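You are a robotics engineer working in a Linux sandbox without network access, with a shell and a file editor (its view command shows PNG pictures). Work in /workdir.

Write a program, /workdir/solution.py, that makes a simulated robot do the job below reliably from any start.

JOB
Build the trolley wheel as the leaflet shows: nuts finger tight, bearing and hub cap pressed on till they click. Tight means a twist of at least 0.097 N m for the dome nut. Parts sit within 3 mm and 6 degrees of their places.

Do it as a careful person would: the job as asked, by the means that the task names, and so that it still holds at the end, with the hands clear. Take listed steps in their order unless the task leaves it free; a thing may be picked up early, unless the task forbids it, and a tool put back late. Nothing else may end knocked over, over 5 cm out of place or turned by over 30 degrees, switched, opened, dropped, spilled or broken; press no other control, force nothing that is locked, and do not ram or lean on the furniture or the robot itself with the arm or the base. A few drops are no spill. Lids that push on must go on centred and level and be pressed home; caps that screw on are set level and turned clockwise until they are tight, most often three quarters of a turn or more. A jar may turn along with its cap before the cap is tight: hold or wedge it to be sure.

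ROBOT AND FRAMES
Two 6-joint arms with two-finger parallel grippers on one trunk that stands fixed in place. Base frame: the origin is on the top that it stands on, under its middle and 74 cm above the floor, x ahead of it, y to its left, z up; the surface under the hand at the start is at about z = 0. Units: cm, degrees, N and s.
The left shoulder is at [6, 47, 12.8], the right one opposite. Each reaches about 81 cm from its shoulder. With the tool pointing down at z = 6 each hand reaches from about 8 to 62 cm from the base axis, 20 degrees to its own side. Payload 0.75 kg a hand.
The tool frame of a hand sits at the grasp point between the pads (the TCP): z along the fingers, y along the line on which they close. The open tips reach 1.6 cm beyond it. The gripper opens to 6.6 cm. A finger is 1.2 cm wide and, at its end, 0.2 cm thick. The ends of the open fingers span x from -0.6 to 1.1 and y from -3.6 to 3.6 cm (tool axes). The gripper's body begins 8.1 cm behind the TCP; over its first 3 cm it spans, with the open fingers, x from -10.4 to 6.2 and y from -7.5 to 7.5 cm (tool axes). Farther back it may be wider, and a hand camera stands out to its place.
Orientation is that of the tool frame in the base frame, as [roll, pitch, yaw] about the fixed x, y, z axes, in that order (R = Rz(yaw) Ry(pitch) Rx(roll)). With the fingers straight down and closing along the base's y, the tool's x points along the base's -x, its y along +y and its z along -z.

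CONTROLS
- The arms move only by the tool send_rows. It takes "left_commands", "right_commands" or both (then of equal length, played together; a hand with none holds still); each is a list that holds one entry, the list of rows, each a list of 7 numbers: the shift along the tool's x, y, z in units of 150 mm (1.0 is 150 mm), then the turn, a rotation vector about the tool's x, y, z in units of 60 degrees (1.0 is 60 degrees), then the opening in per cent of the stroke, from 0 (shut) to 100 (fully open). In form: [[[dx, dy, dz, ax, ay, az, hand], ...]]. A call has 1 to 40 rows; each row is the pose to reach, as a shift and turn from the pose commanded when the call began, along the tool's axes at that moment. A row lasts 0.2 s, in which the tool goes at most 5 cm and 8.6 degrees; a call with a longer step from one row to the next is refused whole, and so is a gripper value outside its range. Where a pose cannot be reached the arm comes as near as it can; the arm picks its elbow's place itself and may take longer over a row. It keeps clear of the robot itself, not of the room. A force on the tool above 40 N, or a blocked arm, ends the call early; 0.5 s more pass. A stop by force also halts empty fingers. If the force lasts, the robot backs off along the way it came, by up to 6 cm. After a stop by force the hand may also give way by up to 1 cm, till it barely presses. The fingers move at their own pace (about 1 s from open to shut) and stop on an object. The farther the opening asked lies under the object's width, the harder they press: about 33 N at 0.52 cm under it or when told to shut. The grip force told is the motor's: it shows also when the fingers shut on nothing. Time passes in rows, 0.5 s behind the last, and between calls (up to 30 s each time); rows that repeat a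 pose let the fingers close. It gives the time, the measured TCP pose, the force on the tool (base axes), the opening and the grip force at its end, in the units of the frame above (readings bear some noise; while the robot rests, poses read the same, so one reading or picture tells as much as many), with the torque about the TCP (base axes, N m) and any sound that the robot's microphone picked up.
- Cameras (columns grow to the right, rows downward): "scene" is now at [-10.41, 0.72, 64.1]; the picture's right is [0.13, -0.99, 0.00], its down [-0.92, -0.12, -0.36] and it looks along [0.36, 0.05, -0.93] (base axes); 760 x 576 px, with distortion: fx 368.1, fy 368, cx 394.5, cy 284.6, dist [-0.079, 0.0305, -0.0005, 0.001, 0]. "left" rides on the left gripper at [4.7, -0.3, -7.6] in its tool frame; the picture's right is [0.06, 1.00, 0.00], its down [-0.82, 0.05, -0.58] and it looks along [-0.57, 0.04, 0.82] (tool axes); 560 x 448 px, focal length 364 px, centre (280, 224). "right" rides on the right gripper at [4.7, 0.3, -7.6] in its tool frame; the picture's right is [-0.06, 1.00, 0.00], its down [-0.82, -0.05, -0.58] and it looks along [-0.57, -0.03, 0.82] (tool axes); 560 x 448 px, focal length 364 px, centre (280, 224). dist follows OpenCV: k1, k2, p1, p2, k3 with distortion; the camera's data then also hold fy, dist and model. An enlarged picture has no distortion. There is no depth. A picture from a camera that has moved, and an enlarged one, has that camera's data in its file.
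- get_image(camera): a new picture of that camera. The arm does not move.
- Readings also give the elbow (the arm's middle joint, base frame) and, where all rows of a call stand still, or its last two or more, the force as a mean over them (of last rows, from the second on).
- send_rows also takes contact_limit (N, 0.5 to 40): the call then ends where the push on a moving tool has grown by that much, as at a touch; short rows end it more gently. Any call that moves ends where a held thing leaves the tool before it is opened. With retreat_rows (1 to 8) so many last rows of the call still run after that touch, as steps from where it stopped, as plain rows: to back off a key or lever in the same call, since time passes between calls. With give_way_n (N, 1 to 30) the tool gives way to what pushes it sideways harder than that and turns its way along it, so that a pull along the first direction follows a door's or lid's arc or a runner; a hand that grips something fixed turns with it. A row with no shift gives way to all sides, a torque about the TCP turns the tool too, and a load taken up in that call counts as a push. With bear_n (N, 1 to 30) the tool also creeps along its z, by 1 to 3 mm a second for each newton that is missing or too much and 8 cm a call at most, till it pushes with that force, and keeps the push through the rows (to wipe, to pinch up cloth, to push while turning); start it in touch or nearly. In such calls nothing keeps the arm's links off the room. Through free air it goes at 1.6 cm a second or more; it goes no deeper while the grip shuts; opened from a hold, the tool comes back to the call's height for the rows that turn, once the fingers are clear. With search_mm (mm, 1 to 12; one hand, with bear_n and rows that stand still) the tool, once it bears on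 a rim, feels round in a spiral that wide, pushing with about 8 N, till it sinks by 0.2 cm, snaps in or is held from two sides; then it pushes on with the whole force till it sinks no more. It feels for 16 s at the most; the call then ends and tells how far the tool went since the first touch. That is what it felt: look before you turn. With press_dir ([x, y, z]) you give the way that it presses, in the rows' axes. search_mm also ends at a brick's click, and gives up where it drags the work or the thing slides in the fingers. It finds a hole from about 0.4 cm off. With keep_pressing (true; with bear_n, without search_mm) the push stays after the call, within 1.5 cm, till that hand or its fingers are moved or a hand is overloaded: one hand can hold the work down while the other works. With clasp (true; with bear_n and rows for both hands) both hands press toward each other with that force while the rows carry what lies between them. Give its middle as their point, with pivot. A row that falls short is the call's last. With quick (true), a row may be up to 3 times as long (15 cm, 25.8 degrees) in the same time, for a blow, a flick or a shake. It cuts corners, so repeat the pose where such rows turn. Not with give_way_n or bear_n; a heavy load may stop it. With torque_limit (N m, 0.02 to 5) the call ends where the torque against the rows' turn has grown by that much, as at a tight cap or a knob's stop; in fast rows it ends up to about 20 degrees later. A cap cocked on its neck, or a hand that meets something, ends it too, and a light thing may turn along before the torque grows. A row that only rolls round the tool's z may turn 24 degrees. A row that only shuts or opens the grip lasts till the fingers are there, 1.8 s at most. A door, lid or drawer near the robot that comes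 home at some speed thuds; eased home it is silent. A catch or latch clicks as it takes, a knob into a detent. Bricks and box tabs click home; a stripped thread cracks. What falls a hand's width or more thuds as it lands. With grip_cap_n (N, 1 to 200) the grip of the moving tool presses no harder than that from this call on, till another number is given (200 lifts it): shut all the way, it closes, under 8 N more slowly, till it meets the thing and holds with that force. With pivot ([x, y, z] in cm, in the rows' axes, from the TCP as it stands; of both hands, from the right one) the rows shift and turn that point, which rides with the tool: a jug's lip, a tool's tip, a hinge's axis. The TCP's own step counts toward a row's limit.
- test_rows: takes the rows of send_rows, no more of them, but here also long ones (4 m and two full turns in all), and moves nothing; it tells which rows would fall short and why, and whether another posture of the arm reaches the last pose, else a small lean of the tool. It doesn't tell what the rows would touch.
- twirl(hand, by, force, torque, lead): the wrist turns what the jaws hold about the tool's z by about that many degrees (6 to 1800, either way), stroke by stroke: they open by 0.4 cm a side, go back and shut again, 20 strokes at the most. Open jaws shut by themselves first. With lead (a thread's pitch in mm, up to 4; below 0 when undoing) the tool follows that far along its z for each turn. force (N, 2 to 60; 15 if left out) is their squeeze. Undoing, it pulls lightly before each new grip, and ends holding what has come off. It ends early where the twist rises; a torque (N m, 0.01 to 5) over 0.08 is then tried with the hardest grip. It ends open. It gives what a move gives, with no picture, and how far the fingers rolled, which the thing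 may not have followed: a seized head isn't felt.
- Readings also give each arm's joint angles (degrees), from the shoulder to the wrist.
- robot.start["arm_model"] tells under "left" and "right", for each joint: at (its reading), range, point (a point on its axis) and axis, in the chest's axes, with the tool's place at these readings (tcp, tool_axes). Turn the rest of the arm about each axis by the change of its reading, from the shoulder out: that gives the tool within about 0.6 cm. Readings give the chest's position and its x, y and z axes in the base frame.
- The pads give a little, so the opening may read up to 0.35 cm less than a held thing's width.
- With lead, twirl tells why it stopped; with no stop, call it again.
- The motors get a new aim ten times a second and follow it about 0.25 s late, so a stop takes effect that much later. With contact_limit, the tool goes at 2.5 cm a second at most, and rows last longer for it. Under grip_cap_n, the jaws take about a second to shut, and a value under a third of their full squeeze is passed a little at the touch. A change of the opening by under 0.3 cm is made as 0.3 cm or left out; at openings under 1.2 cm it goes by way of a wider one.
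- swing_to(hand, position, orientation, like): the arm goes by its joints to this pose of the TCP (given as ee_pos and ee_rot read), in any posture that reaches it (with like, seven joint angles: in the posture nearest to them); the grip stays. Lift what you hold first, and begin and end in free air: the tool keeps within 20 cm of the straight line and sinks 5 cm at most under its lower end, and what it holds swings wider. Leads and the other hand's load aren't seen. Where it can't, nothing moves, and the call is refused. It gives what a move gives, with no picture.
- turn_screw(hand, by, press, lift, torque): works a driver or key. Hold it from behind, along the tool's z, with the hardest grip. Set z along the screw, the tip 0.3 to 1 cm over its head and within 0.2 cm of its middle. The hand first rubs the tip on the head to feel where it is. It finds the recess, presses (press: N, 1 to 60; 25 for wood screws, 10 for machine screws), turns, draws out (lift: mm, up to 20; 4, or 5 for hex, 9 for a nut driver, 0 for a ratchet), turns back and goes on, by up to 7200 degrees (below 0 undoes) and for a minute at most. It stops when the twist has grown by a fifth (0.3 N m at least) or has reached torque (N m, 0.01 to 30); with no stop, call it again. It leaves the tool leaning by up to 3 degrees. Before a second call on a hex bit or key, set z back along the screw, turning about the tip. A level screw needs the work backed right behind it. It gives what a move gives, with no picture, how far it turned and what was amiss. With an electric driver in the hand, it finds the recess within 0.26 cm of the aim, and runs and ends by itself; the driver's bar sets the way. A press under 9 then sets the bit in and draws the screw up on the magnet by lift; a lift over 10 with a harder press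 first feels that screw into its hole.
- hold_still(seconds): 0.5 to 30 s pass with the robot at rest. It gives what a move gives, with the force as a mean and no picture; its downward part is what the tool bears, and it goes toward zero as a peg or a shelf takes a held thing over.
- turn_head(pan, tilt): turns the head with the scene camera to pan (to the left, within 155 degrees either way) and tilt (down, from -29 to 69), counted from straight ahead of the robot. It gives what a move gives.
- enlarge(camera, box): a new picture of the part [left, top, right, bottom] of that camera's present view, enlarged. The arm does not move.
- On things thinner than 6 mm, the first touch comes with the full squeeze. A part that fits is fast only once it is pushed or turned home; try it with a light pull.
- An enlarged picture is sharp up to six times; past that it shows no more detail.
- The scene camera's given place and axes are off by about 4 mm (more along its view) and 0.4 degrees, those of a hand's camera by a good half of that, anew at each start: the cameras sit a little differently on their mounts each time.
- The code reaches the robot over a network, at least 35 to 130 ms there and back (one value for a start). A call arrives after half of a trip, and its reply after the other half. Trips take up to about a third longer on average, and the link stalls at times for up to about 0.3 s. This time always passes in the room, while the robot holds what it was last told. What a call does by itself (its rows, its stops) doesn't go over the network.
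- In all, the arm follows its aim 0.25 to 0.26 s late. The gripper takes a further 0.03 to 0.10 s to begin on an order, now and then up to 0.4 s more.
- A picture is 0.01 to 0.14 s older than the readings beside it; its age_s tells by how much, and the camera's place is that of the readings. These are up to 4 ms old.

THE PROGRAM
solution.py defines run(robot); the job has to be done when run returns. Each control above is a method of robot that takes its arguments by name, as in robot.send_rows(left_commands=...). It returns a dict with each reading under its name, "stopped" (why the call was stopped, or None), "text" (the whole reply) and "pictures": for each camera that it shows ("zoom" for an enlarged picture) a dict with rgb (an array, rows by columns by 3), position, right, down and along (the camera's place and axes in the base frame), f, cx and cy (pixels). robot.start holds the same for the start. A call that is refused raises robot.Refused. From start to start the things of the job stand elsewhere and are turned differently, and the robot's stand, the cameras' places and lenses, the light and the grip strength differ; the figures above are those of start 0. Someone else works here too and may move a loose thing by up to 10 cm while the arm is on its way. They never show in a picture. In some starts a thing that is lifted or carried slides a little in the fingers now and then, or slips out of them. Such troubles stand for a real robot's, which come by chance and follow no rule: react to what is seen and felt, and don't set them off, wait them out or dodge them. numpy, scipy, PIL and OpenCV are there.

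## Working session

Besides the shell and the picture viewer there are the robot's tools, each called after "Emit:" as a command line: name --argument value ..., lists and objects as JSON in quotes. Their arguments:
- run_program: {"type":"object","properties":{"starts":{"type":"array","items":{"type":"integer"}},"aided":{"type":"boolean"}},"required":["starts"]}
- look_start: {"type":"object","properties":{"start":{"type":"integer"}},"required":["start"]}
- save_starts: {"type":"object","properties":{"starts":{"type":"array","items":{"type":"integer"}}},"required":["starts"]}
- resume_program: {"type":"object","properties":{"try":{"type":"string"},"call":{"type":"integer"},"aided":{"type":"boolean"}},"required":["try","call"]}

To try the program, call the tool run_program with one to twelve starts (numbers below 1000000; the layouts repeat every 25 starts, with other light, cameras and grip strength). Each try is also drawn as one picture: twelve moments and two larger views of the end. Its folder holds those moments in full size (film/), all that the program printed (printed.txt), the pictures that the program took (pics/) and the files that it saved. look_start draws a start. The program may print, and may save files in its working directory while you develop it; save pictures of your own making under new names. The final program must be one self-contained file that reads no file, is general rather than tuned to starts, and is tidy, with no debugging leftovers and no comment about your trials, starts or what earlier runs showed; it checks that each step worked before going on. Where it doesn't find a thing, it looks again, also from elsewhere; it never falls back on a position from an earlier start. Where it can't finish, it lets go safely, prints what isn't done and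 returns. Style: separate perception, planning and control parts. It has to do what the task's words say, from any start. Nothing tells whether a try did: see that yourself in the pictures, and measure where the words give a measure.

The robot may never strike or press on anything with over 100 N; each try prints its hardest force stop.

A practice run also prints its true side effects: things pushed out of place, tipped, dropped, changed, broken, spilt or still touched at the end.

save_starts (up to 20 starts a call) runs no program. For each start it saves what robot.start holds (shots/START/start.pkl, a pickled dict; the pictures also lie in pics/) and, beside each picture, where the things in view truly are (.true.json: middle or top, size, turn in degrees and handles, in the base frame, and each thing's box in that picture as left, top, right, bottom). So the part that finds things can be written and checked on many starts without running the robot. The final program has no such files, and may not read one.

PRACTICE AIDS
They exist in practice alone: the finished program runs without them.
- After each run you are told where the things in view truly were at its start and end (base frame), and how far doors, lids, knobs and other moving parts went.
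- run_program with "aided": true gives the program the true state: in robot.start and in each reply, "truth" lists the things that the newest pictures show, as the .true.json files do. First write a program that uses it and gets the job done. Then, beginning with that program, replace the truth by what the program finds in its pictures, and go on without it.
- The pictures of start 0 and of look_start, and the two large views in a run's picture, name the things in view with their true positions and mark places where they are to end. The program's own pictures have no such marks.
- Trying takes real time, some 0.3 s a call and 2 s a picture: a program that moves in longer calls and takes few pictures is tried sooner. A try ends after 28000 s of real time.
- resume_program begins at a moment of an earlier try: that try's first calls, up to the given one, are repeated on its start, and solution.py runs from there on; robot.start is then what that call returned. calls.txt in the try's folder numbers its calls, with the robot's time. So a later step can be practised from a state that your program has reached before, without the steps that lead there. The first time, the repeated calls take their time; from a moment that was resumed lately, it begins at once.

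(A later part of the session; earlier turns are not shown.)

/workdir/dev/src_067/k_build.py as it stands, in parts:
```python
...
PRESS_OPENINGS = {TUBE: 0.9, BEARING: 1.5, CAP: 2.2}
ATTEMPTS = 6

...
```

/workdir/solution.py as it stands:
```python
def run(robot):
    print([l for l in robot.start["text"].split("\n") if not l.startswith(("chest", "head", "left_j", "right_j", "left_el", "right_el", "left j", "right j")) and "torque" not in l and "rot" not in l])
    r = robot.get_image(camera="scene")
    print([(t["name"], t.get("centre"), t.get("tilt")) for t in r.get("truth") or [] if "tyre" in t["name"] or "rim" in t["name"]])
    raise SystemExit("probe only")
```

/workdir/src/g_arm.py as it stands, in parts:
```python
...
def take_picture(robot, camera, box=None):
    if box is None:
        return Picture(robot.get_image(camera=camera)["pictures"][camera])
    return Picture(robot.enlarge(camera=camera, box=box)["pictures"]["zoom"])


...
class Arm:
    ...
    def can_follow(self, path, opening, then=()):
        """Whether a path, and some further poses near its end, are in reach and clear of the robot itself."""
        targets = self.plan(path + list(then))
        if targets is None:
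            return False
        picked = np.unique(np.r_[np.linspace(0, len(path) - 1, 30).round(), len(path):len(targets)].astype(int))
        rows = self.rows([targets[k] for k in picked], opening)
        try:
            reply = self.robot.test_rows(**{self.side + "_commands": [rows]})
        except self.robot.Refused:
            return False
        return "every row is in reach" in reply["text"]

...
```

Emit:
resume_program --try "067_start383" --call 82 --aided true

```text
start 383: the program crashed; ended at 115 s after 1 calls; force stops 0; side effects: trolley tyre is still touched; picture: runs/073_start383/film.png
truly, at the start (base frame, cm): studded rim half middle [15.4, -2.2, 3.0], turned -34.0 degrees; trolley tyre middle [19.4, 21.8, 2.5], turned -91.0 degrees; outer rim half middle [23.6, -20.8, 2.0], turned -75.0 degrees; spacer tube middle [20.5, -35.7, 3.4], turned -103.0 degrees; dome nut middle [7.0, -18.8, 0.9], turned -106.0 degrees; dome nut middle [2.1, -13.6, 0.9], turned -115.0 degrees; dome nut middle [11.1, -20.4, 0.9], turned -81.0 degrees; dome nut middle [2.5, -30.6, 0.9], turned -128.0 degrees; wheel bearing middle [0.9, -9.4, 0.4], turned -80.0 degrees; hub cap middle [7.7, -32.4, 0.7], turned -74.0 degrees; peg block middle [20.5, -35.7, 1.2], turned -103.0 degrees; leaflet middle [47.3, -8.1, 13.3], turned -76.0 degrees
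truly, at the end (base frame, cm): studded rim half middle [15.4, -2.2, 3.0], turned -34.0 degrees; trolley tyre middle [19.4, 22.3, 5.0], turned -92.0 degrees; outer rim half middle [23.6, -20.8, 2.0], turned -75.0 degrees; spacer tube middle [20.5, -35.7, 3.4], turned -103.0 degrees; dome nut middle [7.0, -18.8, 0.9], turned -106.0 degrees; dome nut middle [2.1, -13.6, 0.9], turned -115.0 degrees; dome nut middle [11.1, -20.4, 0.9], turned -81.0 degrees; dome nut middle [2.5, -30.6, 0.9], turned -128.0 degrees; wheel bearing middle [0.9, -9.4, 0.4], turned -80.0 degrees; hub cap middle [7.7, -32.4, 0.7], turned -74.0 degrees; peg block middle [20.5, -35.7, 1.2], turned -103.0 degrees; leaflet middle [47.3, -8.1, 13.3], turned -76.0 degrees
['clock: 115.1', 'left_ee_pos: [25.72, 25.94, 6.31]', 'left_force: [-0.6, -0.1, -15.1]', 'left_width: 5.1', 'left_grip_force: 32.5', 'right_ee_pos: [30.66, -45.91, 22.58]', 'right_force: [-1.0, 0.1, 0.1]', 'right_width: 6.6', 'right_grip_force: 0.0']
[('studded rim half', [15.4, -2.2, 3.0], 0), ('trolley tyre', [19.4, 22.3, 5.0], 1), ('outer rim half', [23.6, -20.8, 2.0], 0)]
probe only
```

```bash
cd /workdir && sed -i 's/^ATTEMPTS = 6/ATTEMPTS = 8/' src/k_build.py && python3 dev/build.py final && python3 dev/lint.py; cp solution.py dev/final_v3.py; diff dev/final_v2.py solution.py; awk 'length>120' solution.py | wc -l; wc -l solution.py
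```

```text
undefined ['contextlib']
['    def in_the_open(self, position):', '        places = [self.in_the_open(end[:3, 3]) for end in ends]', '            place = self.in_the_open(place)']
849a850
>         self.limbs = np.linalg.norm(np.diff(self.points[[1, 2, 4]], axis=0), axis=1)
870a872,879
>     def span(self, tool):
>         """The way from shoulder to wrist with the tool at a pose."""
>         return apply(tool @ inverse(self.tool), self.points[4]) - self.points[1]
> 
>     def slack(self, tool):
>         """How far the arm is from being fully stretched with the tool at a pose."""
>         return float(self.limbs.sum() - np.linalg.norm(self.span(tool)))
> 
873,875c882,883
<         shoulder, elbow, wrist = self.points[[1, 2, 4]]
<         span = apply(tool @ inverse(self.tool), wrist) - shoulder
<         upper, fore, far = np.linalg.norm([elbow - shoulder, wrist - elbow, span], axis=1)
---
>         (upper, fore), span = self.limbs, self.span(tool)
>         far = np.linalg.norm(span)
899a908
> LEAST_SLACK = 2.5             # in an arm that is nearer to full stretch, friction reads as a large force
1103a1113
>         """Splits the steps that are too long for a row. The elbow goes the slower, the straighter it is."""
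1107c1117,1118
<             count = int(np.ceil(max(np.linalg.norm(step[:3]) / 4.5, np.degrees(np.linalg.norm(step[3:])) / 8, 0.5)))
---
>             count = int(np.ceil(max(np.linalg.norm(step[:3]) / 4.5, np.degrees(np.linalg.norm(step[3:])) / 8,
>                                     abs(aim[2] - before[2]) / (0.15 * max(min(aim[2], before[2]), LEAST_BEND)), 0.5)))
1127a1139,1143
>     def withdrawn(self, tool, shift):
>         """A pose shifted, and drawn in towards the shoulder where the shift would nearly stretch the arm."""
>         short = min(LEAST_SLACK, self.chain.slack(tool)) - self.chain.slack(pose(shift) @ tool)
>         return pose(shift - max(0.0, short) * direction(self.bearing(tool[:3, 3]))) @ tool
> 
1129c1145
<         self.move(raised(self.tool, height), pace, **options)
---
>         self.move(self.withdrawn(self.tool, height * UP), pace, **options)
1163c1179
<         ends = [pose(np.r_[end[:2, 3], max(end[2, 3], height)], end[:3, :3]) for end in (start, goal)]
---
>         ends = [self.withdrawn(end, max(0.0, height - end[2, 3]) * UP) for end in (start, goal)]
1189,1190c1205,1206
<         count = int(np.ceil(distance))
<         self.send([self.row(pose(-UP * distance * k / count), self.opening) for k in range(1, count + 1)])
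---
>         step = inverse(self.tool) @ self.withdrawn(self.tool, -distance * self.tool[:3, 2])
>         self.send([self.row(each, self.opening) for each in straight(np.eye(4), step, 1.05)])
1358c1374
<         with some room to spare. A wrist that is twisted far or nearly straight costs more."""
---
>         with some room to spare. A wrist that is twisted far or nearly straight costs more, as does a stretched arm."""
1366c1382,1383
<             return own_cost + awkward + failed + crowding(tool, opening, posts)
---
>             stretched = max(0.0, LEAST_SLACK + 1 - arm.chain.slack(raised(tool, rise))) / 2
>             return own_cost + awkward + stretched + failed + crowding(tool, opening, posts)
1719c1736
< ATTEMPTS = 6
---
> ATTEMPTS = 8
0
2204 solution.py
```

```bash
cd /workdir && grep -n "^import\|^from" solution.py
```

```text
6:import contextlib
7:import re
9:import cv2
10:import numpy as np
11:from scipy.spatial.transform import Rotation
```

Emit:
run_program --starts '[399,386,387,388,389,390,391,392,393,394,395,397]'

```text
start 399: the program ran to its end; ended at 1017 s after 705 calls; force stops 0; side effects: none; picture: runs/074_start399/film.png
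truly, at the start (base frame, cm): studded rim half middle [21.6, -1.7, 3.0], turned -61.0 degrees; trolley tyre middle [16.5, 26.3, 2.5], turned -69.0 degrees; outer rim half middle [25.4, -20.0, 2.0], turned -30.0 degrees; spacer tube middle [29.8, -37.9, 3.4], turned -63.0 degrees; dome nut middle [7.9, -2.7, 0.9], turned -61.0 degrees; dome nut middle [8.8, -20.0, 0.9], turned -94.0 degrees; dome nut middle [13.3, -14.1, 0.9], turned -61.0 degrees; dome nut middle [12.4, -18.0, 0.9], turned -84.0 degrees; wheel bearing middle [5.9, -9.6, 0.4], turned -78.0 degrees; hub cap middle [3.1, -27.6, 0.7], turned -62.0 degrees; leaflet middle [47.2, -3.5, 13.3], turned -93.0 degrees; peg block middle [29.8, -37.9, 1.2], turned -63.0 degrees
truly, at the end (base frame, cm): studded rim half middle [21.6, -2.5, 3.0], turned -62.0 degrees; trolley tyre middle [21.7, -2.4, 2.6], turned -42.0 degrees; outer rim half middle [21.7, -2.5, 4.6], turned 28.0 degrees; spacer tube middle [21.7, -2.5, 3.3], turned -71.0 degrees; dome nut middle [19.8, 1.0, 6.1], turned 165.0 degrees; dome nut middle [25.1, -0.7, 6.1], turned 15.0 degrees; dome nut middle [18.2, -4.3, 6.1], turned 179.0 degrees; dome nut middle [23.4, -5.9, 6.1], turned 75.0 degrees; wheel bearing middle [21.7, -2.5, 6.2], turned -95.0 degrees; hub cap middle [21.7, -2.5, 6.2], turned -86.0 degrees; peg block middle [29.8, -37.9, 1.2], turned -63.0 degrees
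Dome nut 1 is tightened with about 0.20 N m.
Dome nut 2 is tightened with about 0.24 N m.
Dome nut 3 is tightened with about 0.21 N m.
Dome nut 4 is tightened with about 0.25 N m.
The wheel is built.

start 386: the program ran to its end; ended at 1145 s after 752 calls; force stops 0; side effects: none; picture: runs/074_start386/film.png
truly, at the start (base frame, cm): studded rim half middle [15.5, 1.5, 3.0], turned 117.0 degrees; trolley tyre middle [5.0, -22.8, 2.5], turned 74.0 degrees; outer rim half middle [5.4, 21.5, 2.0], turned 130.0 degrees; spacer tube middle [-5.0, 34.6, 3.4], turned 89.0 degrees; dome nut middle [23.9, 16.3, 0.9], turned 96.0 degrees; dome nut middle [27.1, 21.1, 0.9], turned 86.0 degrees; dome nut middle [32.4, 26.2, 0.9], turned 85.0 degrees; dome nut middle [28.4, 30.7, 0.9], turned 92.0 degrees; wheel bearing middle [19.0, 18.4, 0.4], turned 81.0 degrees; hub cap middle [20.2, 30.1, 0.7], turned 73.0 degrees
truly, at the end (base frame, cm): studded rim half middle [17.2, 1.8, 3.0], turned 115.0 degrees; trolley tyre middle [17.2, 1.7, 2.6], turned 71.0 degrees; outer rim half middle [17.2, 1.8, 4.6], turned 115.0 degrees; spacer tube middle [17.2, 1.7, 3.3], turned 9.0 degrees; dome nut middle [18.8, -1.8, 6.1], turned -108.0 degrees; dome nut middle [15.5, 5.3, 6.1], turned 144.0 degrees; dome nut middle [13.7, 0.1, 6.1], turned 163.0 degrees; dome nut middle [20.7, 3.4, 6.1], turned -107.0 degrees; wheel bearing middle [17.2, 1.8, 6.2], turned 36.0 degrees; hub cap middle [17.2, 1.8, 6.2], turned 13.0 degrees; peg block middle [-5.0, 34.6, 1.2], turned 89.0 degrees
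Dome nut 1 is tightened with about 0.18 N m.
Dome nut 2 is tightened with about 0.27 N m.
Dome nut 3 is tightened with about 0.21 N m.
Dome nut 4 is tightened with about 0.18 N m.
The wheel is built.

start 387: the program ran to its end; ended at 1004 s after 730 calls; force stops 0; side effects: none; picture: runs/074_start387/film.png
truly, at the start (base frame, cm): studded rim half middle [20.5, -4.1, 3.0], turned -41.0 degrees; trolley tyre middle [23.6, 22.3, 2.5], turned -104.0 degrees; outer rim half middle [23.8, -22.7, 2.0], turned -51.0 degrees; spacer tube middle [20.5, -37.2, 3.4], turned -62.0 degrees; dome nut middle [12.8, -24.5, 0.9], turned -69.0 degrees; dome nut middle [6.4, -16.6, 0.9], turned -55.0 degrees; dome nut middle [7.5, -26.2, 0.9], turned -60.0 degrees; dome nut middle [13.9, -36.6, 0.9], turned -117.0 degrees; wheel bearing middle [2.7, -9.7, 0.4], turned -111.0 degrees; hub cap middle [5.3, -21.4, 0.7], turned -83.0 degrees; peg block middle [20.5, -37.2, 1.2], turned -62.0 degrees
truly, at the end (base frame, cm): studded rim half middle [20.6, -4.5, 3.0], turned -43.0 degrees; trolley tyre middle [20.6, -4.4, 2.6], turned -174.0 degrees; outer rim half middle [20.6, -4.5, 4.6], turned -43.0 degrees; spacer tube middle [20.6, -4.5, 3.3], turned -3.0 degrees; dome nut middle [17.7, -1.8, 6.1], turned 95.0 degrees; dome nut middle [17.9, -7.3, 6.1], turned 93.0 degrees; dome nut middle [23.2, -1.6, 6.1], turned 64.0 degrees; dome nut middle [23.4, -7.1, 6.1], turned 17.0 degrees; wheel bearing middle [20.6, -4.5, 6.2], turned -93.0 degrees; hub cap middle [20.6, -4.5, 6.2], turned -81.0 degrees; peg block middle [20.6, -37.2, 1.2], turned -62.0 degrees
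Dome nut 1 is tightened with about 0.26 N m.
Dome nut 2 is tightened with about 0.28 N m.
Dome nut 3 is tightened with about 0.22 N m.
Dome nut 4 is tightened with about 0.29 N m.
The wheel is built.

start 388: the program ran to its end; ended at 1083 s after 770 calls; force stops 0; side effects: none; picture: runs/074_start388/film.png
truly, at the start (base frame, cm): studded rim half middle [21.4, -3.0, 3.0], turned -77.0 degrees; trolley tyre middle [16.9, 27.3, 2.5], turned -120.0 degrees; outer rim half middle [28.4, -20.0, 2.0], turned -49.0 degrees; spacer tube middle [36.7, -34.4, 3.4], turned -101.0 degrees; dome nut middle [8.8, -9.9, 0.9], turned -90.0 degrees; dome nut middle [-0.7, -19.7, 0.9], turned -127.0 degrees; dome nut middle [16.8, -31.8, 0.9], turned -63.0 degrees; dome nut middle [11.0, -35.8, 0.9], turned -116.0 degrees; wheel bearing middle [15.3, -20.2, 0.4], turned -125.0 degrees; hub cap middle [9.0, -20.4, 0.7], turned -121.0 degrees; peg block middle [36.7, -34.4, 1.2], turned -101.0 degrees
truly, at the end (base frame, cm): studded rim half middle [21.4, -3.6, 3.0], turned -84.0 degrees; trolley tyre middle [21.5, -3.5, 2.6], turned -115.0 degrees; outer rim half middle [21.5, -3.6, 4.6], turned -85.0 degrees; spacer tube middle [21.4, -3.6, 3.3], turned -18.0 degrees; dome nut middle [21.8, -7.4, 6.1], turned 7.0 degrees; dome nut middle [21.0, 0.3, 6.1], turned -10.0 degrees; dome nut middle [25.3, -3.2, 6.1], turned 21.0 degrees; dome nut middle [17.5, -4.0, 6.1], turned 39.0 degrees; wheel bearing middle [21.5, -3.6, 6.2], turned -145.0 degrees; hub cap middle [21.5, -3.6, 6.2], turned -149.0 degrees; peg block middle [36.7, -34.4, 1.2], turned -101.0 degrees
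Dome nut 1 is tightened with about 0.20 N m.
Dome nut 2 is tightened with about 0.18 N m.
Dome nut 3 is tightened with about 0.26 N m.
Dome nut 4 is tightened with about 0.22 N m.
The wheel is built.

start 389: the program ran to its end; ended at 1279 s after 911 calls; force stops 0; side effects: none; picture: runs/074_start389/film.png
truly, at the start (base frame, cm): studded rim half middle [13.1, 0.0, 3.0], turned -8.0 degrees; trolley tyre middle [14.4, 23.5, 2.5], turned -98.0 degrees; outer rim half middle [22.2, -15.6, 2.0], turned -80.0 degrees; spacer tube middle [26.4, -34.1, 3.4], turned -78.0 degrees; dome nut middle [1.3, -6.9, 0.9], turned -99.0 degrees; dome nut middle [-2.2, -19.0, 0.9], turned -102.0 degrees; dome nut middle [6.5, -30.8, 0.9], turned -78.0 degrees; dome nut middle [8.5, -35.8, 0.9], turned -87.0 degrees; wheel bearing middle [8.5, -20.2, 0.4], turned -56.0 degrees; hub cap middle [11.2, -28.7, 0.7], turned -83.0 degrees; peg block middle [26.4, -34.1, 1.2], turned -78.0 degrees; leaflet middle [46.0, -6.4, 13.3], turned -88.0 degrees
truly, at the end (base frame, cm): studded rim half middle [16.5, -0.8, 3.0], turned -10.0 degrees; trolley tyre middle [16.6, -0.8, 2.6], turned -115.0 degrees; outer rim half middle [16.5, -0.7, 4.6], turned -100.0 degrees; spacer tube middle [16.5, -0.7, 3.3], turned -78.0 degrees; dome nut middle [15.8, -4.6, 6.1], turned -116.0 degrees; dome nut middle [17.2, 3.1, 6.1], turned 35.0 degrees; dome nut middle [12.7, -0.1, 6.1], turned 131.0 degrees; dome nut middle [20.3, -1.5, 6.1], turned 19.0 degrees; wheel bearing middle [16.5, -0.7, 6.2], turned -108.0 degrees; hub cap middle [16.5, -0.7, 6.2], turned -125.0 degrees; peg block middle [26.4, -34.1, 1.2], turned -78.0 degrees
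Dome nut 1 is tightened with about 0.27 N m.
Dome nut 2 is tightened with about 0.22 N m.
Dome nut 3 is tightened with about 0.15 N m.
Dome nut 4 is tightened with about 0.28 N m.
The wheel is built.

start 390: the program ran to its end; ended at 1075 s after 765 calls; force stops 0; side effects: none; picture: runs/074_start390/film.png
truly, at the start (base frame, cm): studded rim half middle [18.4, -0.5, 3.0], turned -67.0 degrees; trolley tyre middle [25.0, 29.4, 2.5], turned -88.0 degrees; outer rim half middle [22.5, -22.2, 2.0], turned -18.0 degrees; spacer tube middle [32.5, -35.5, 3.4], turned -64.0 degrees; dome nut middle [12.7, -16.0, 0.9], turned -108.0 degrees; dome nut middle [4.7, -17.9, 0.9], turned -87.0 degrees; dome nut middle [3.4, -14.3, 0.9], turned -101.0 degrees; dome nut middle [9.2, -24.4, 0.9], turned -129.0 degrees; wheel bearing middle [5.4, -7.2, 0.4], turned -56.0 degrees; hub cap middle [9.4, -32.3, 0.7], turned -75.0 degrees; leaflet middle [44.9, -8.0, 13.3], turned -90.0 degrees; peg block middle [32.5, -35.5, 1.2], turned -64.0 degrees
truly, at the end (base frame, cm): studded rim half middle [18.1, -1.4, 3.0], turned -69.0 degrees; trolley tyre middle [18.1, -1.4, 2.6], turned 166.0 degrees; outer rim half middle [18.1, -1.4, 4.6], turned 21.0 degrees; spacer tube middle [18.1, -1.4, 3.3], turned 34.0 degrees; dome nut middle [14.5, -2.8, 6.1], turned 128.0 degrees; dome nut middle [19.5, -5.1, 6.1], turned 21.0 degrees; dome nut middle [16.8, 2.2, 6.1], turned 4.0 degrees; dome nut middle [21.8, 0.0, 6.1], turned -38.0 degrees; wheel bearing middle [18.1, -1.4, 6.2], turned -74.0 degrees; hub cap middle [18.1, -1.4, 6.2], turned -108.0 degrees; peg block middle [32.5, -35.5, 1.2], turned -64.0 degrees; leaflet middle [44.9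, -8.0, 13.3], turned -90.0 degrees
Dome nut 1 is tightened with about 0.29 N m.
Dome nut 2 is tightened with about 0.24 N m.
Dome nut 3 is tightened with about 0.28 N m.
Dome nut 4 is tightened with about 0.21 N m.
The wheel is built.

start 391: the program ran to its end; ended at 1365 s after 924 calls; force stops 0; side effects: none; picture: runs/074_start391/film.png
truly, at the start (base frame, cm): studded rim half middle [17.6, 0.1, 3.0], turned -55.0 degrees; trolley tyre middle [10.1, 23.1, 2.5], turned -107.0 degrees; outer rim half middle [23.2, -21.3, 2.0], turned -46.0 degrees; spacer tube middle [21.2, -37.5, 3.4], turned -98.0 degrees; dome nut middle [-0.3, -11.8, 0.9], turned -87.0 degrees; dome nut middle [4.0, -17.8, 0.9], turned -108.0 degrees; dome nut middle [4.3, -27.3, 0.9], turned -79.0 degrees; dome nut middle [-0.5, -19.1, 0.9], turned -76.0 degrees; wheel bearing middle [8.5, -16.8, 0.4], turned -106.0 degrees; hub cap middle [10.2, -25.7, 0.7], turned -63.0 degrees; peg block middle [21.2, -37.5, 1.2], turned -98.0 degrees; leaflet middle [48.1, 9.9, 13.3], turned -82.0 degrees
truly, at the end (base frame, cm): studded rim half middle [17.3, 0.0, 3.0], turned -56.0 degrees; trolley tyre middle [17.4, 0.1, 2.6], turned -164.0 degrees; outer rim half middle [17.4, 0.1, 4.6], turned -56.0 degrees; spacer tube middle [17.4, 0.0, 3.3], turned -66.0 degrees; dome nut middle [15.2, 3.3, 6.1], turned 139.0 degrees; dome nut middle [14.1, -2.1, 6.1], turned 109.0 degrees; dome nut middle [20.6, 2.2, 6.1], turned 19.0 degrees; dome nut middle [19.5, -3.2, 6.1], turned -56.0 degrees; wheel bearing middle [17.4, 0.1, 6.2], turned 162.0 degrees; hub cap middle [17.4, 0.1, 6.2], turned -64.0 degrees; peg block middle [21.2, -37.5, 1.2], turned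 -98.0 degrees; leaflet middle [48.1, 9.9, 13.3], turned -82.0 degrees
Dome nut 1 is tightened with about 0.20 N m.
Dome nut 2 is tightened with about 0.24 N m.
Dome nut 3 is tightened with about 0.22 N m.
Dome nut 4 is tightened with about 0.26 N m.
The wheel is built.

start 392: the program ran to its end; ended at 1203 s after 869 calls; force stops 1, the hardest at 49 N; side effects: none; picture: runs/074_start392/film.png
truly, at the start (base frame, cm): studded rim half middle [22.4, -1.2, 3.0], turned -68.0 degrees; trolley tyre middle [20.9, 27.1, 2.5], turned -56.0 degrees; outer rim half middle [32.3, -21.6, 2.0], turned -77.0 degrees; spacer tube middle [26.2, -33.5, 3.4], turned -68.0 degrees; dome nut middle [4.7, -5.5, 0.9], turned -75.0 degrees; dome nut middle [16.4, -27.1, 0.9], turned -110.0 degrees; dome nut middle [-0.6, -21.3, 0.9], turned -99.0 degrees; dome nut middle [9.0, -18.0, 0.9], turned -120.0 degrees; wheel bearing middle [12.5, -12.2, 0.4], turned -66.0 degrees; hub cap middle [18.7, -19.5, 0.7], turned -128.0 degrees; peg block middle [26.2, -33.5, 1.2], turned -68.0 degrees; leaflet middle [50.7, 10.5, 13.3], turned -91.0 degrees
truly, at the end (base frame, cm): studded rim half middle [19.5, -2.5, 3.0], turned -72.0 degrees; trolley tyre middle [19.5, -2.5, 2.6], turned -44.0 degrees; outer rim half middle [19.5, -2.5, 4.6], turned -72.0 degrees; spacer tube middle [19.5, -2.5, 3.3], turned -41.0 degrees; dome nut middle [18.3, 1.2, 6.1], turned -32.0 degrees; dome nut middle [23.2, -1.3, 6.1], turned 18.0 degrees; dome nut middle [15.8, -3.8, 6.1], turned 126.0 degrees; dome nut middle [20.7, -6.2, 6.1], turned 18.0 degrees; wheel bearing middle [19.5, -2.5, 6.2], turned -62.0 degrees; hub cap middle [19.5, -2.5, 6.2], turned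 -130.0 degrees; peg block middle [26.1, -33.5, 1.2], turned -68.0 degrees; leaflet middle [50.7, 10.5, 13.3], turned -91.0 degrees
Dome nut 1 is tightened with about 0.19 N m.
Dome nut 2 is tightened with about 0.24 N m.
Dome nut 3 is tightened with about 0.33 N m.
Dome nut 4 is tightened with about 0.18 N m.
The wheel is built.

start 393: the program ran to its end; ended at 1005 s after 697 calls; force stops 0; side effects: none; picture: runs/074_start393/film.png
truly, at the start (base frame, cm): studded rim half middle [21.0, 1.2, 3.0], turned -69.0 degrees; trolley tyre middle [26.3, 25.8, 2.5], turned -92.0 degrees; outer rim half middle [25.3, -19.1, 2.0], turned -65.0 degrees; spacer tube middle [19.2, -34.9, 3.4], turned -114.0 degrees; dome nut middle [7.4, -11.5, 0.9], turned -108.0 degrees; dome nut middle [3.1, -21.1, 0.9], turned -98.0 degrees; dome nut middle [8.9, -23.6, 0.9], turned -122.0 degrees; dome nut middle [-1.3, -27.0, 0.9], turned -56.0 degrees; wheel bearing middle [8.8, -19.6, 0.4], turned -77.0 degrees; hub cap middle [10.1, -30.9, 0.7], turned -110.0 degrees; peg block middle [19.2, -34.9, 1.2], turned -114.0 degrees; leaflet middle [49.4, -0.6, 13.3], turned -86.0 degrees
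truly, at the end (base frame, cm): studded rim half middle [20.7, 0.9, 3.0], turned -71.0 degrees; trolley tyre middle [20.6, 1.0, 2.6], turned -137.0 degrees; outer rim half middle [20.7, 1.0, 4.6], turned -71.0 degrees; spacer tube middle [20.7, 0.9, 3.3], turned -94.0 degrees; dome nut middle [22.0, -2.8, 6.1], turned -72.0 degrees; dome nut middle [19.4, 4.6, 6.1], turned 34.0 degrees; dome nut middle [17.0, -0.3, 6.1], turned 127.0 degrees; dome nut middle [24.4, 2.2, 6.1], turned -26.0 degrees; wheel bearing middle [20.7, 1.0, 6.2], turned -97.0 degrees; hub cap middle [20.7, 1.0, 6.2], turned -120.0 degrees; peg block middle [19.2, -34.9, 1.2], turned -114.0 degrees
Dome nut 1 is tightened with about 0.25 N m.
Dome nut 2 is tightened with about 0.26 N m.
Dome nut 3 is tightened with about 0.24 N m.
Dome nut 4 is tightened with about 0.27 N m.
The wheel is built.

start 394: the program ran to its end; ended at 1285 s after 929 calls; force stops 0; side effects: none; picture: runs/074_start394/film.png
truly, at the start (base frame, cm): studded rim half middle [15.4, 4.2, 3.0], turned -57.0 degrees; trolley tyre middle [12.4, 24.9, 2.5], turned -95.0 degrees; outer rim half middle [32.5, -21.8, 2.0], turned -33.0 degrees; spacer tube middle [19.5, -28.4, 3.4], turned -115.0 degrees; dome nut middle [12.1, -19.1, 0.9], turned -71.0 degrees; dome nut middle [-0.3, -9.3, 0.9], turned -107.0 degrees; dome nut middle [0.7, -25.7, 0.9], turned -79.0 degrees; dome nut middle [3.4, -22.1, 0.9], turned -59.0 degrees; wheel bearing middle [16.5, -20.4, 0.4], turned -87.0 degrees; hub cap middle [0.0, -16.8, 0.7], turned -58.0 degrees; peg block middle [19.5, -28.4, 1.2], turned -115.0 degrees
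truly, at the end (base frame, cm): studded rim half middle [16.3, 3.2, 3.0], turned -62.0 degrees; trolley tyre middle [16.3, 3.3, 2.6], turned -143.0 degrees; outer rim half middle [16.3, 3.3, 4.6], turned -62.0 degrees; spacer tube middle [16.3, 3.2, 3.3], turned -92.0 degrees; dome nut middle [12.8, 1.4, 6.1], turned 109.0 degrees; dome nut middle [14.4, 6.6, 6.1], turned 74.0 degrees; dome nut middle [19.7, 5.1, 6.1], turned 10.0 degrees; dome nut middle [18.1, -0.2, 6.1], turned 0.0 degrees; wheel bearing middle [16.3, 3.3, 6.2], turned -81.0 degrees; hub cap middle [16.3, 3.3, 6.2], turned -85.0 degrees; peg block middle [19.5, -28.4, 1.2], turned -115.0 degrees
Dome nut 1 is tightened with about 0.19 N m.
Dome nut 2 is tightened with about 0.20 N m.
Dome nut 3 is tightened with about 0.20 N m.
Dome nut 4 is tightened with about 0.23 N m.
The wheel is built.

start 395: the program ran to its end; ended at 1153 s after 833 calls; force stops 0; side effects: none; picture: runs/074_start395/film.png
truly, at the start (base frame, cm): studded rim half middle [20.2, -4.1, 3.0], turned -62.0 degrees; trolley tyre middle [20.4, 23.5, 2.5], turned -58.0 degrees; outer rim half middle [23.6, -22.4, 2.0], turned -50.0 degrees; spacer tube middle [20.0, -39.0, 3.4], turned -74.0 degrees; dome nut middle [6.2, -11.0, 0.9], turned -64.0 degrees; dome nut middle [0.7, -10.2, 0.9], turned -67.0 degrees; dome nut middle [7.4, -19.7, 0.9], turned -97.0 degrees; dome nut middle [12.4, -37.0, 0.9], turned -73.0 degrees; wheel bearing middle [11.2, -21.0, 0.4], turned -95.0 degrees; hub cap middle [10.1, -31.0, 0.7], turned -79.0 degrees; peg block middle [20.0, -39.0, 1.2], turned -74.0 degrees
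truly, at the end (base frame, cm): studded rim half middle [20.4, -4.4, 3.0], turned -61.0 degrees; trolley tyre middle [20.4, -4.4, 2.6], turned -92.0 degrees; outer rim half middle [20.4, -4.4, 4.6], turned -61.0 degrees; spacer tube middle [20.3, -4.4, 3.3], turned -32.0 degrees; dome nut middle [18.5, -1.0, 6.1], turned -134.0 degrees; dome nut middle [22.2, -7.8, 6.1], turned 177.0 degrees; dome nut middle [16.9, -6.3, 6.1], turned 122.0 degrees; dome nut middle [23.8, -2.5, 6.1], turned 45.0 degrees; wheel bearing middle [20.4, -4.4, 6.2], turned -99.0 degrees; hub cap middle [20.4, -4.4, 6.2], turned -81.0 degrees; peg block middle [20.1, -39.2, 1.2], turned -73.0 degrees
Dome nut 1 is tightened with about 0.19 N m.
Dome nut 2 is tightened with about 0.24 N m.
Dome nut 3 is tightened with about 0.22 N m.
Dome nut 4 is tightened with about 0.24 N m.
The wheel is built.

start 397: the program ran to its end; ended at 1078 s after 756 calls; force stops 0; side effects: none; picture: runs/074_start397/film.png
truly, at the start (base frame, cm): studded rim half middle [18.7, 3.1, 3.0], turned -64.0 degrees; trolley tyre middle [14.5, 26.3, 2.5], turned -68.0 degrees; outer rim half middle [27.8, -15.2, 2.0], turned -53.0 degrees; spacer tube middle [31.3, -28.8, 3.4], turned -97.0 degrees; dome nut middle [12.4, -15.3, 0.9], turned -74.0 degrees; dome nut middle [13.3, -8.8, 0.9], turned -80.0 degrees; dome nut middle [1.8, -13.1, 0.9], turned -100.0 degrees; dome nut middle [6.9, -18.6, 0.9], turned -62.0 degrees; wheel bearing middle [12.0, -23.3, 0.4], turned -128.0 degrees; hub cap middle [7.8, -31.3, 0.7], turned -126.0 degrees; leaflet middle [49.5, 1.4, 13.3], turned -95.0 degrees; peg block middle [31.3, -28.8, 1.2], turned -97.0 degrees
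truly, at the end (base frame, cm): studded rim half middle [18.8, 2.7, 3.0], turned -66.0 degrees; trolley tyre middle [18.8, 2.8, 2.6], turned -127.0 degrees; outer rim half middle [18.9, 2.8, 4.6], turned -66.0 degrees; spacer tube middle [18.8, 2.8, 3.3], turned -88.0 degrees; dome nut middle [15.3, 1.2, 6.1], turned 46.0 degrees; dome nut middle [17.2, 6.3, 6.1], turned 130.0 degrees; dome nut middle [20.4, -0.8, 6.1], turned -39.0 degrees; dome nut middle [22.4, 4.3, 6.1], turned 39.0 degrees; wheel bearing middle [18.9, 2.8, 6.2], turned -136.0 degrees; hub cap middle [18.9, 2.8, 6.2], turned -139.0 degrees; peg block middle [31.3, -28.8, 1.2], turned -97.0 degrees
Dome nut 1 is tightened with about 0.23 N m.
Dome nut 2 is tightened with about 0.19 N m.
Dome nut 3 is tightened with about 0.24 N m.
Dome nut 4 is tightened with about 0.34 N m.
The wheel is built.
```

```bash
cd /workdir; for s in 399 386 387 388 389 390 391 392 393 394 395 397; do echo "$s: $(grep hold_still runs/074_start$s/calls.txt | awk '{printf "%s@%ds ", $1, $2}')"; done; grep -n swing_to runs/074_start392/calls.txt | tr '\n' ';'
```

```text
399: 540@815s 701@1008s 
386: 748@1136s 
387: 726@996s 
388: 766@1074s 
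389: 83@118s 321@475s 907@1271s 
390: 761@1066s 
391: 52@70s 777@1169s 918@1354s 
392: 437@627s 865@1194s 
393: 52@64s 693@996s 
394: 418@614s 925@1275s 
395: 51@59s 538@771s 829@1144s 
397: 81@122s 752@1068s 
1:1 0.8 s swing_to;3:3 3.3 s swing_to;165:165 224.1 s swing_to;416:416 604.2 s swing_to;441:441 631.9 s swing_to;732:732 1047.5 s swing_to;
```

View /workdir/runs/074_start392/film.png

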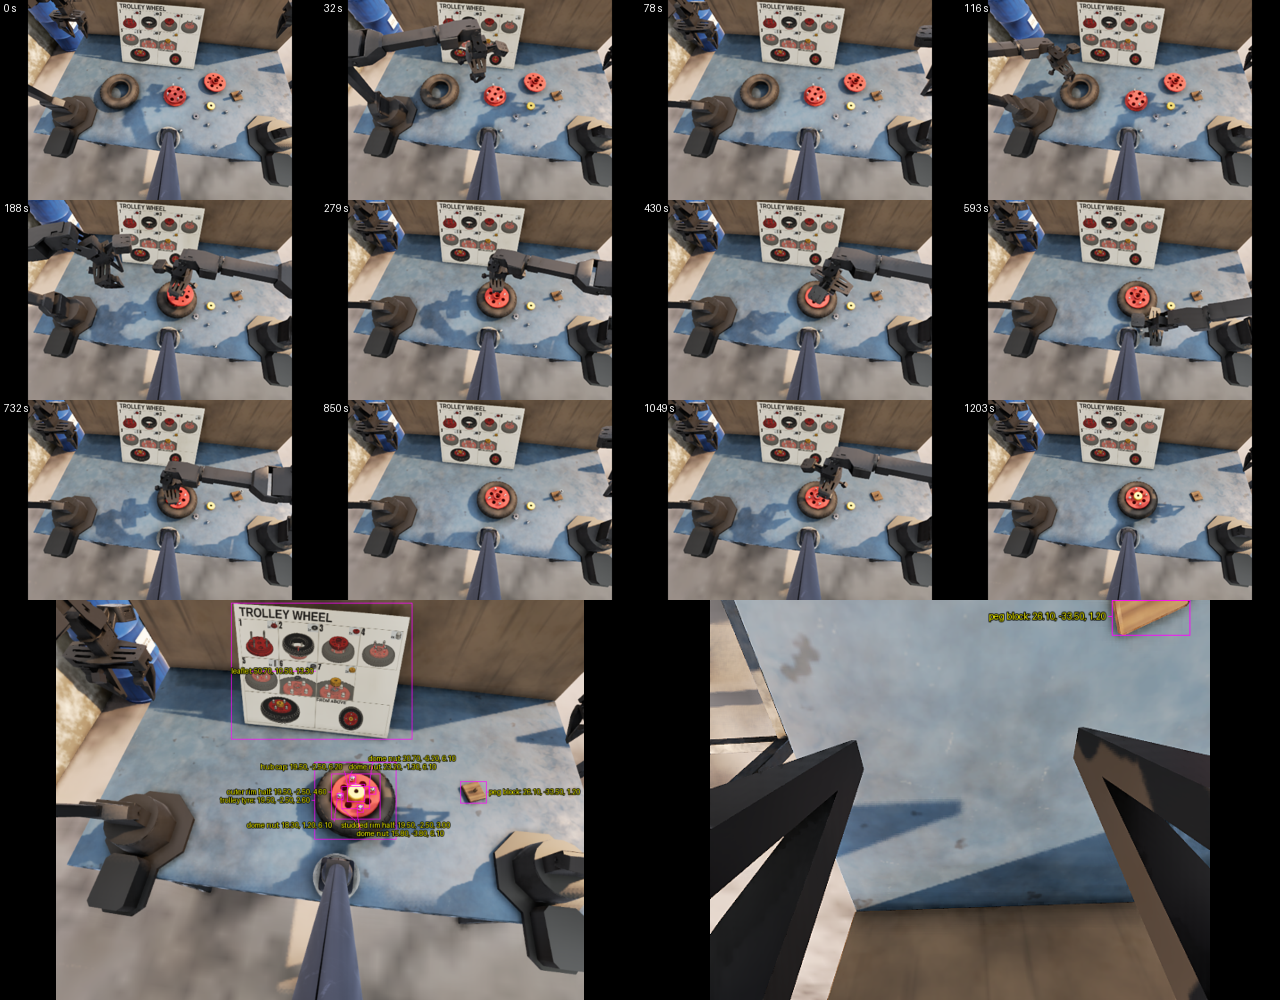

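```bash
cd /workdir && cmp solution.py dev/final_v3.py && for p in 399:540 389:83 389:321 391:52 391:777 392:437 393:52 394:418 395:51 395:538 397:81; do s=${p%:*}; c=${p#*:}; echo "$p: $(sed -n "$((c-12)),$((c+3))p" runs/074_start$s/calls.txt | awk '{printf "%s ", $4}' | sed 's/send_rows/S/g; s/test_rows/T/g; s/enlarge/E/g; s/get_image/I/g')"; done
cat > solution.py <<'EOF'
def run(robot):
    print([l for l in robot.start["text"].split("\n") if not l.startswith(("chest", "head", "left_j", "right_j", "left_el", "right_el", "left j", "right j")) and "torque" not in l and "grip_force" not in l])
    raise SystemExit("probe only")
EOF
```

```text
399:540: S E E S S S S S S S I E hold_still S S swing_to 
389:83: S S S S S T S S I T S I hold_still S S S 
389:321: T T T T S S S S E S S S hold_still S S S 
391:52: E E E E E T S S I T S I hold_still S S S 
391:777: I S S S S S S I S S S S hold_still S S swing_to 
392:437: S S T S E E T S E S S S hold_still S S S 
393:52: E E E E E T S I T S S I hold_still S S S 
394:418: S T S E E T S E E T S E hold_still S S S 
395:51: E E E E E E T S I T S I hold_still S S S 
395:538: I E S S I E S S I E S S hold_still S S swing_to 
397:81: S S T S E E T S E T S I hold_still S S S 
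```

Emit:
resume_program --try "074_start392" --call 436 --aided true

```text
start 392: the program crashed; ended at 627 s after 0 calls; force stops 1, the hardest at 49 N; side effects: trolley nut3 is still touched; picture: runs/075_start392/film.png
truly, at the start (base frame, cm): studded rim half middle [22.4, -1.2, 3.0], turned -68.0 degrees; trolley tyre middle [20.9, 27.1, 2.5], turned -56.0 degrees; outer rim half middle [32.3, -21.6, 2.0], turned -77.0 degrees; spacer tube middle [26.2, -33.5, 3.4], turned -68.0 degrees; dome nut middle [4.7, -5.5, 0.9], turned -75.0 degrees; dome nut middle [16.4, -27.1, 0.9], turned -110.0 degrees; dome nut middle [-0.6, -21.3, 0.9], turned -99.0 degrees; dome nut middle [9.0, -18.0, 0.9], turned -120.0 degrees; wheel bearing middle [12.5, -12.2, 0.4], turned -66.0 degrees; hub cap middle [18.7, -19.5, 0.7], turned -128.0 degrees; peg block middle [26.2, -33.5, 1.2], turned -68.0 degrees; leaflet middle [50.7, 10.5, 13.3], turned -91.0 degrees
truly, at the end (base frame, cm): studded rim half middle [19.8, -2.3, 3.0], turned -70.0 degrees; trolley tyre middle [19.8, -2.3, 2.6], turned -42.0 degrees; outer rim half middle [19.7, -2.3, 4.6], turned -69.0 degrees; spacer tube middle [26.2, -33.5, 3.4], turned -68.0 degrees; dome nut middle [8.4, -17.3, 0.9], turned -102.0 degrees; dome nut middle [23.4, -0.9, 6.1], turned 20.0 degrees; dome nut middle [16.1, -3.7, 6.1], turned 128.0 degrees; dome nut middle [10.0, -17.5, 0.9], turned -117.0 degrees; wheel bearing middle [12.5, -12.2, 0.4], turned -66.0 degrees; hub cap middle [18.7, -19.5, 0.7], turned -128.0 degrees; peg block middle [26.2, -33.5, 1.2], turned -68.0 degrees; leaflet middle [50.7, 10.5, 13.3], turned -91.0 degrees
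['clock: 626.7', 'left_ee_pos: [30.56, 47.71, 22.12]', 'left_ee_rot: [177.8, 2.9, -176.0]', 'left_force: [-1.6, -0.1, -1.7]', 'left_width: 6.61', 'right_ee_pos: [8.45, -17.21, 3.29]', 'right_ee_rot: [-179.3, 0.9, -100.5]', 'right_force: [-1.6, -1.4, 17.5]', 'right_width: 2.84', 'stops so far: 1, the hardest at 49 N', 'stopped in row 3 (right hand): the force on the tool passed its limit at 49 N (the readings are from after the stop); the commanded pose is now the measured one']
probe only
```

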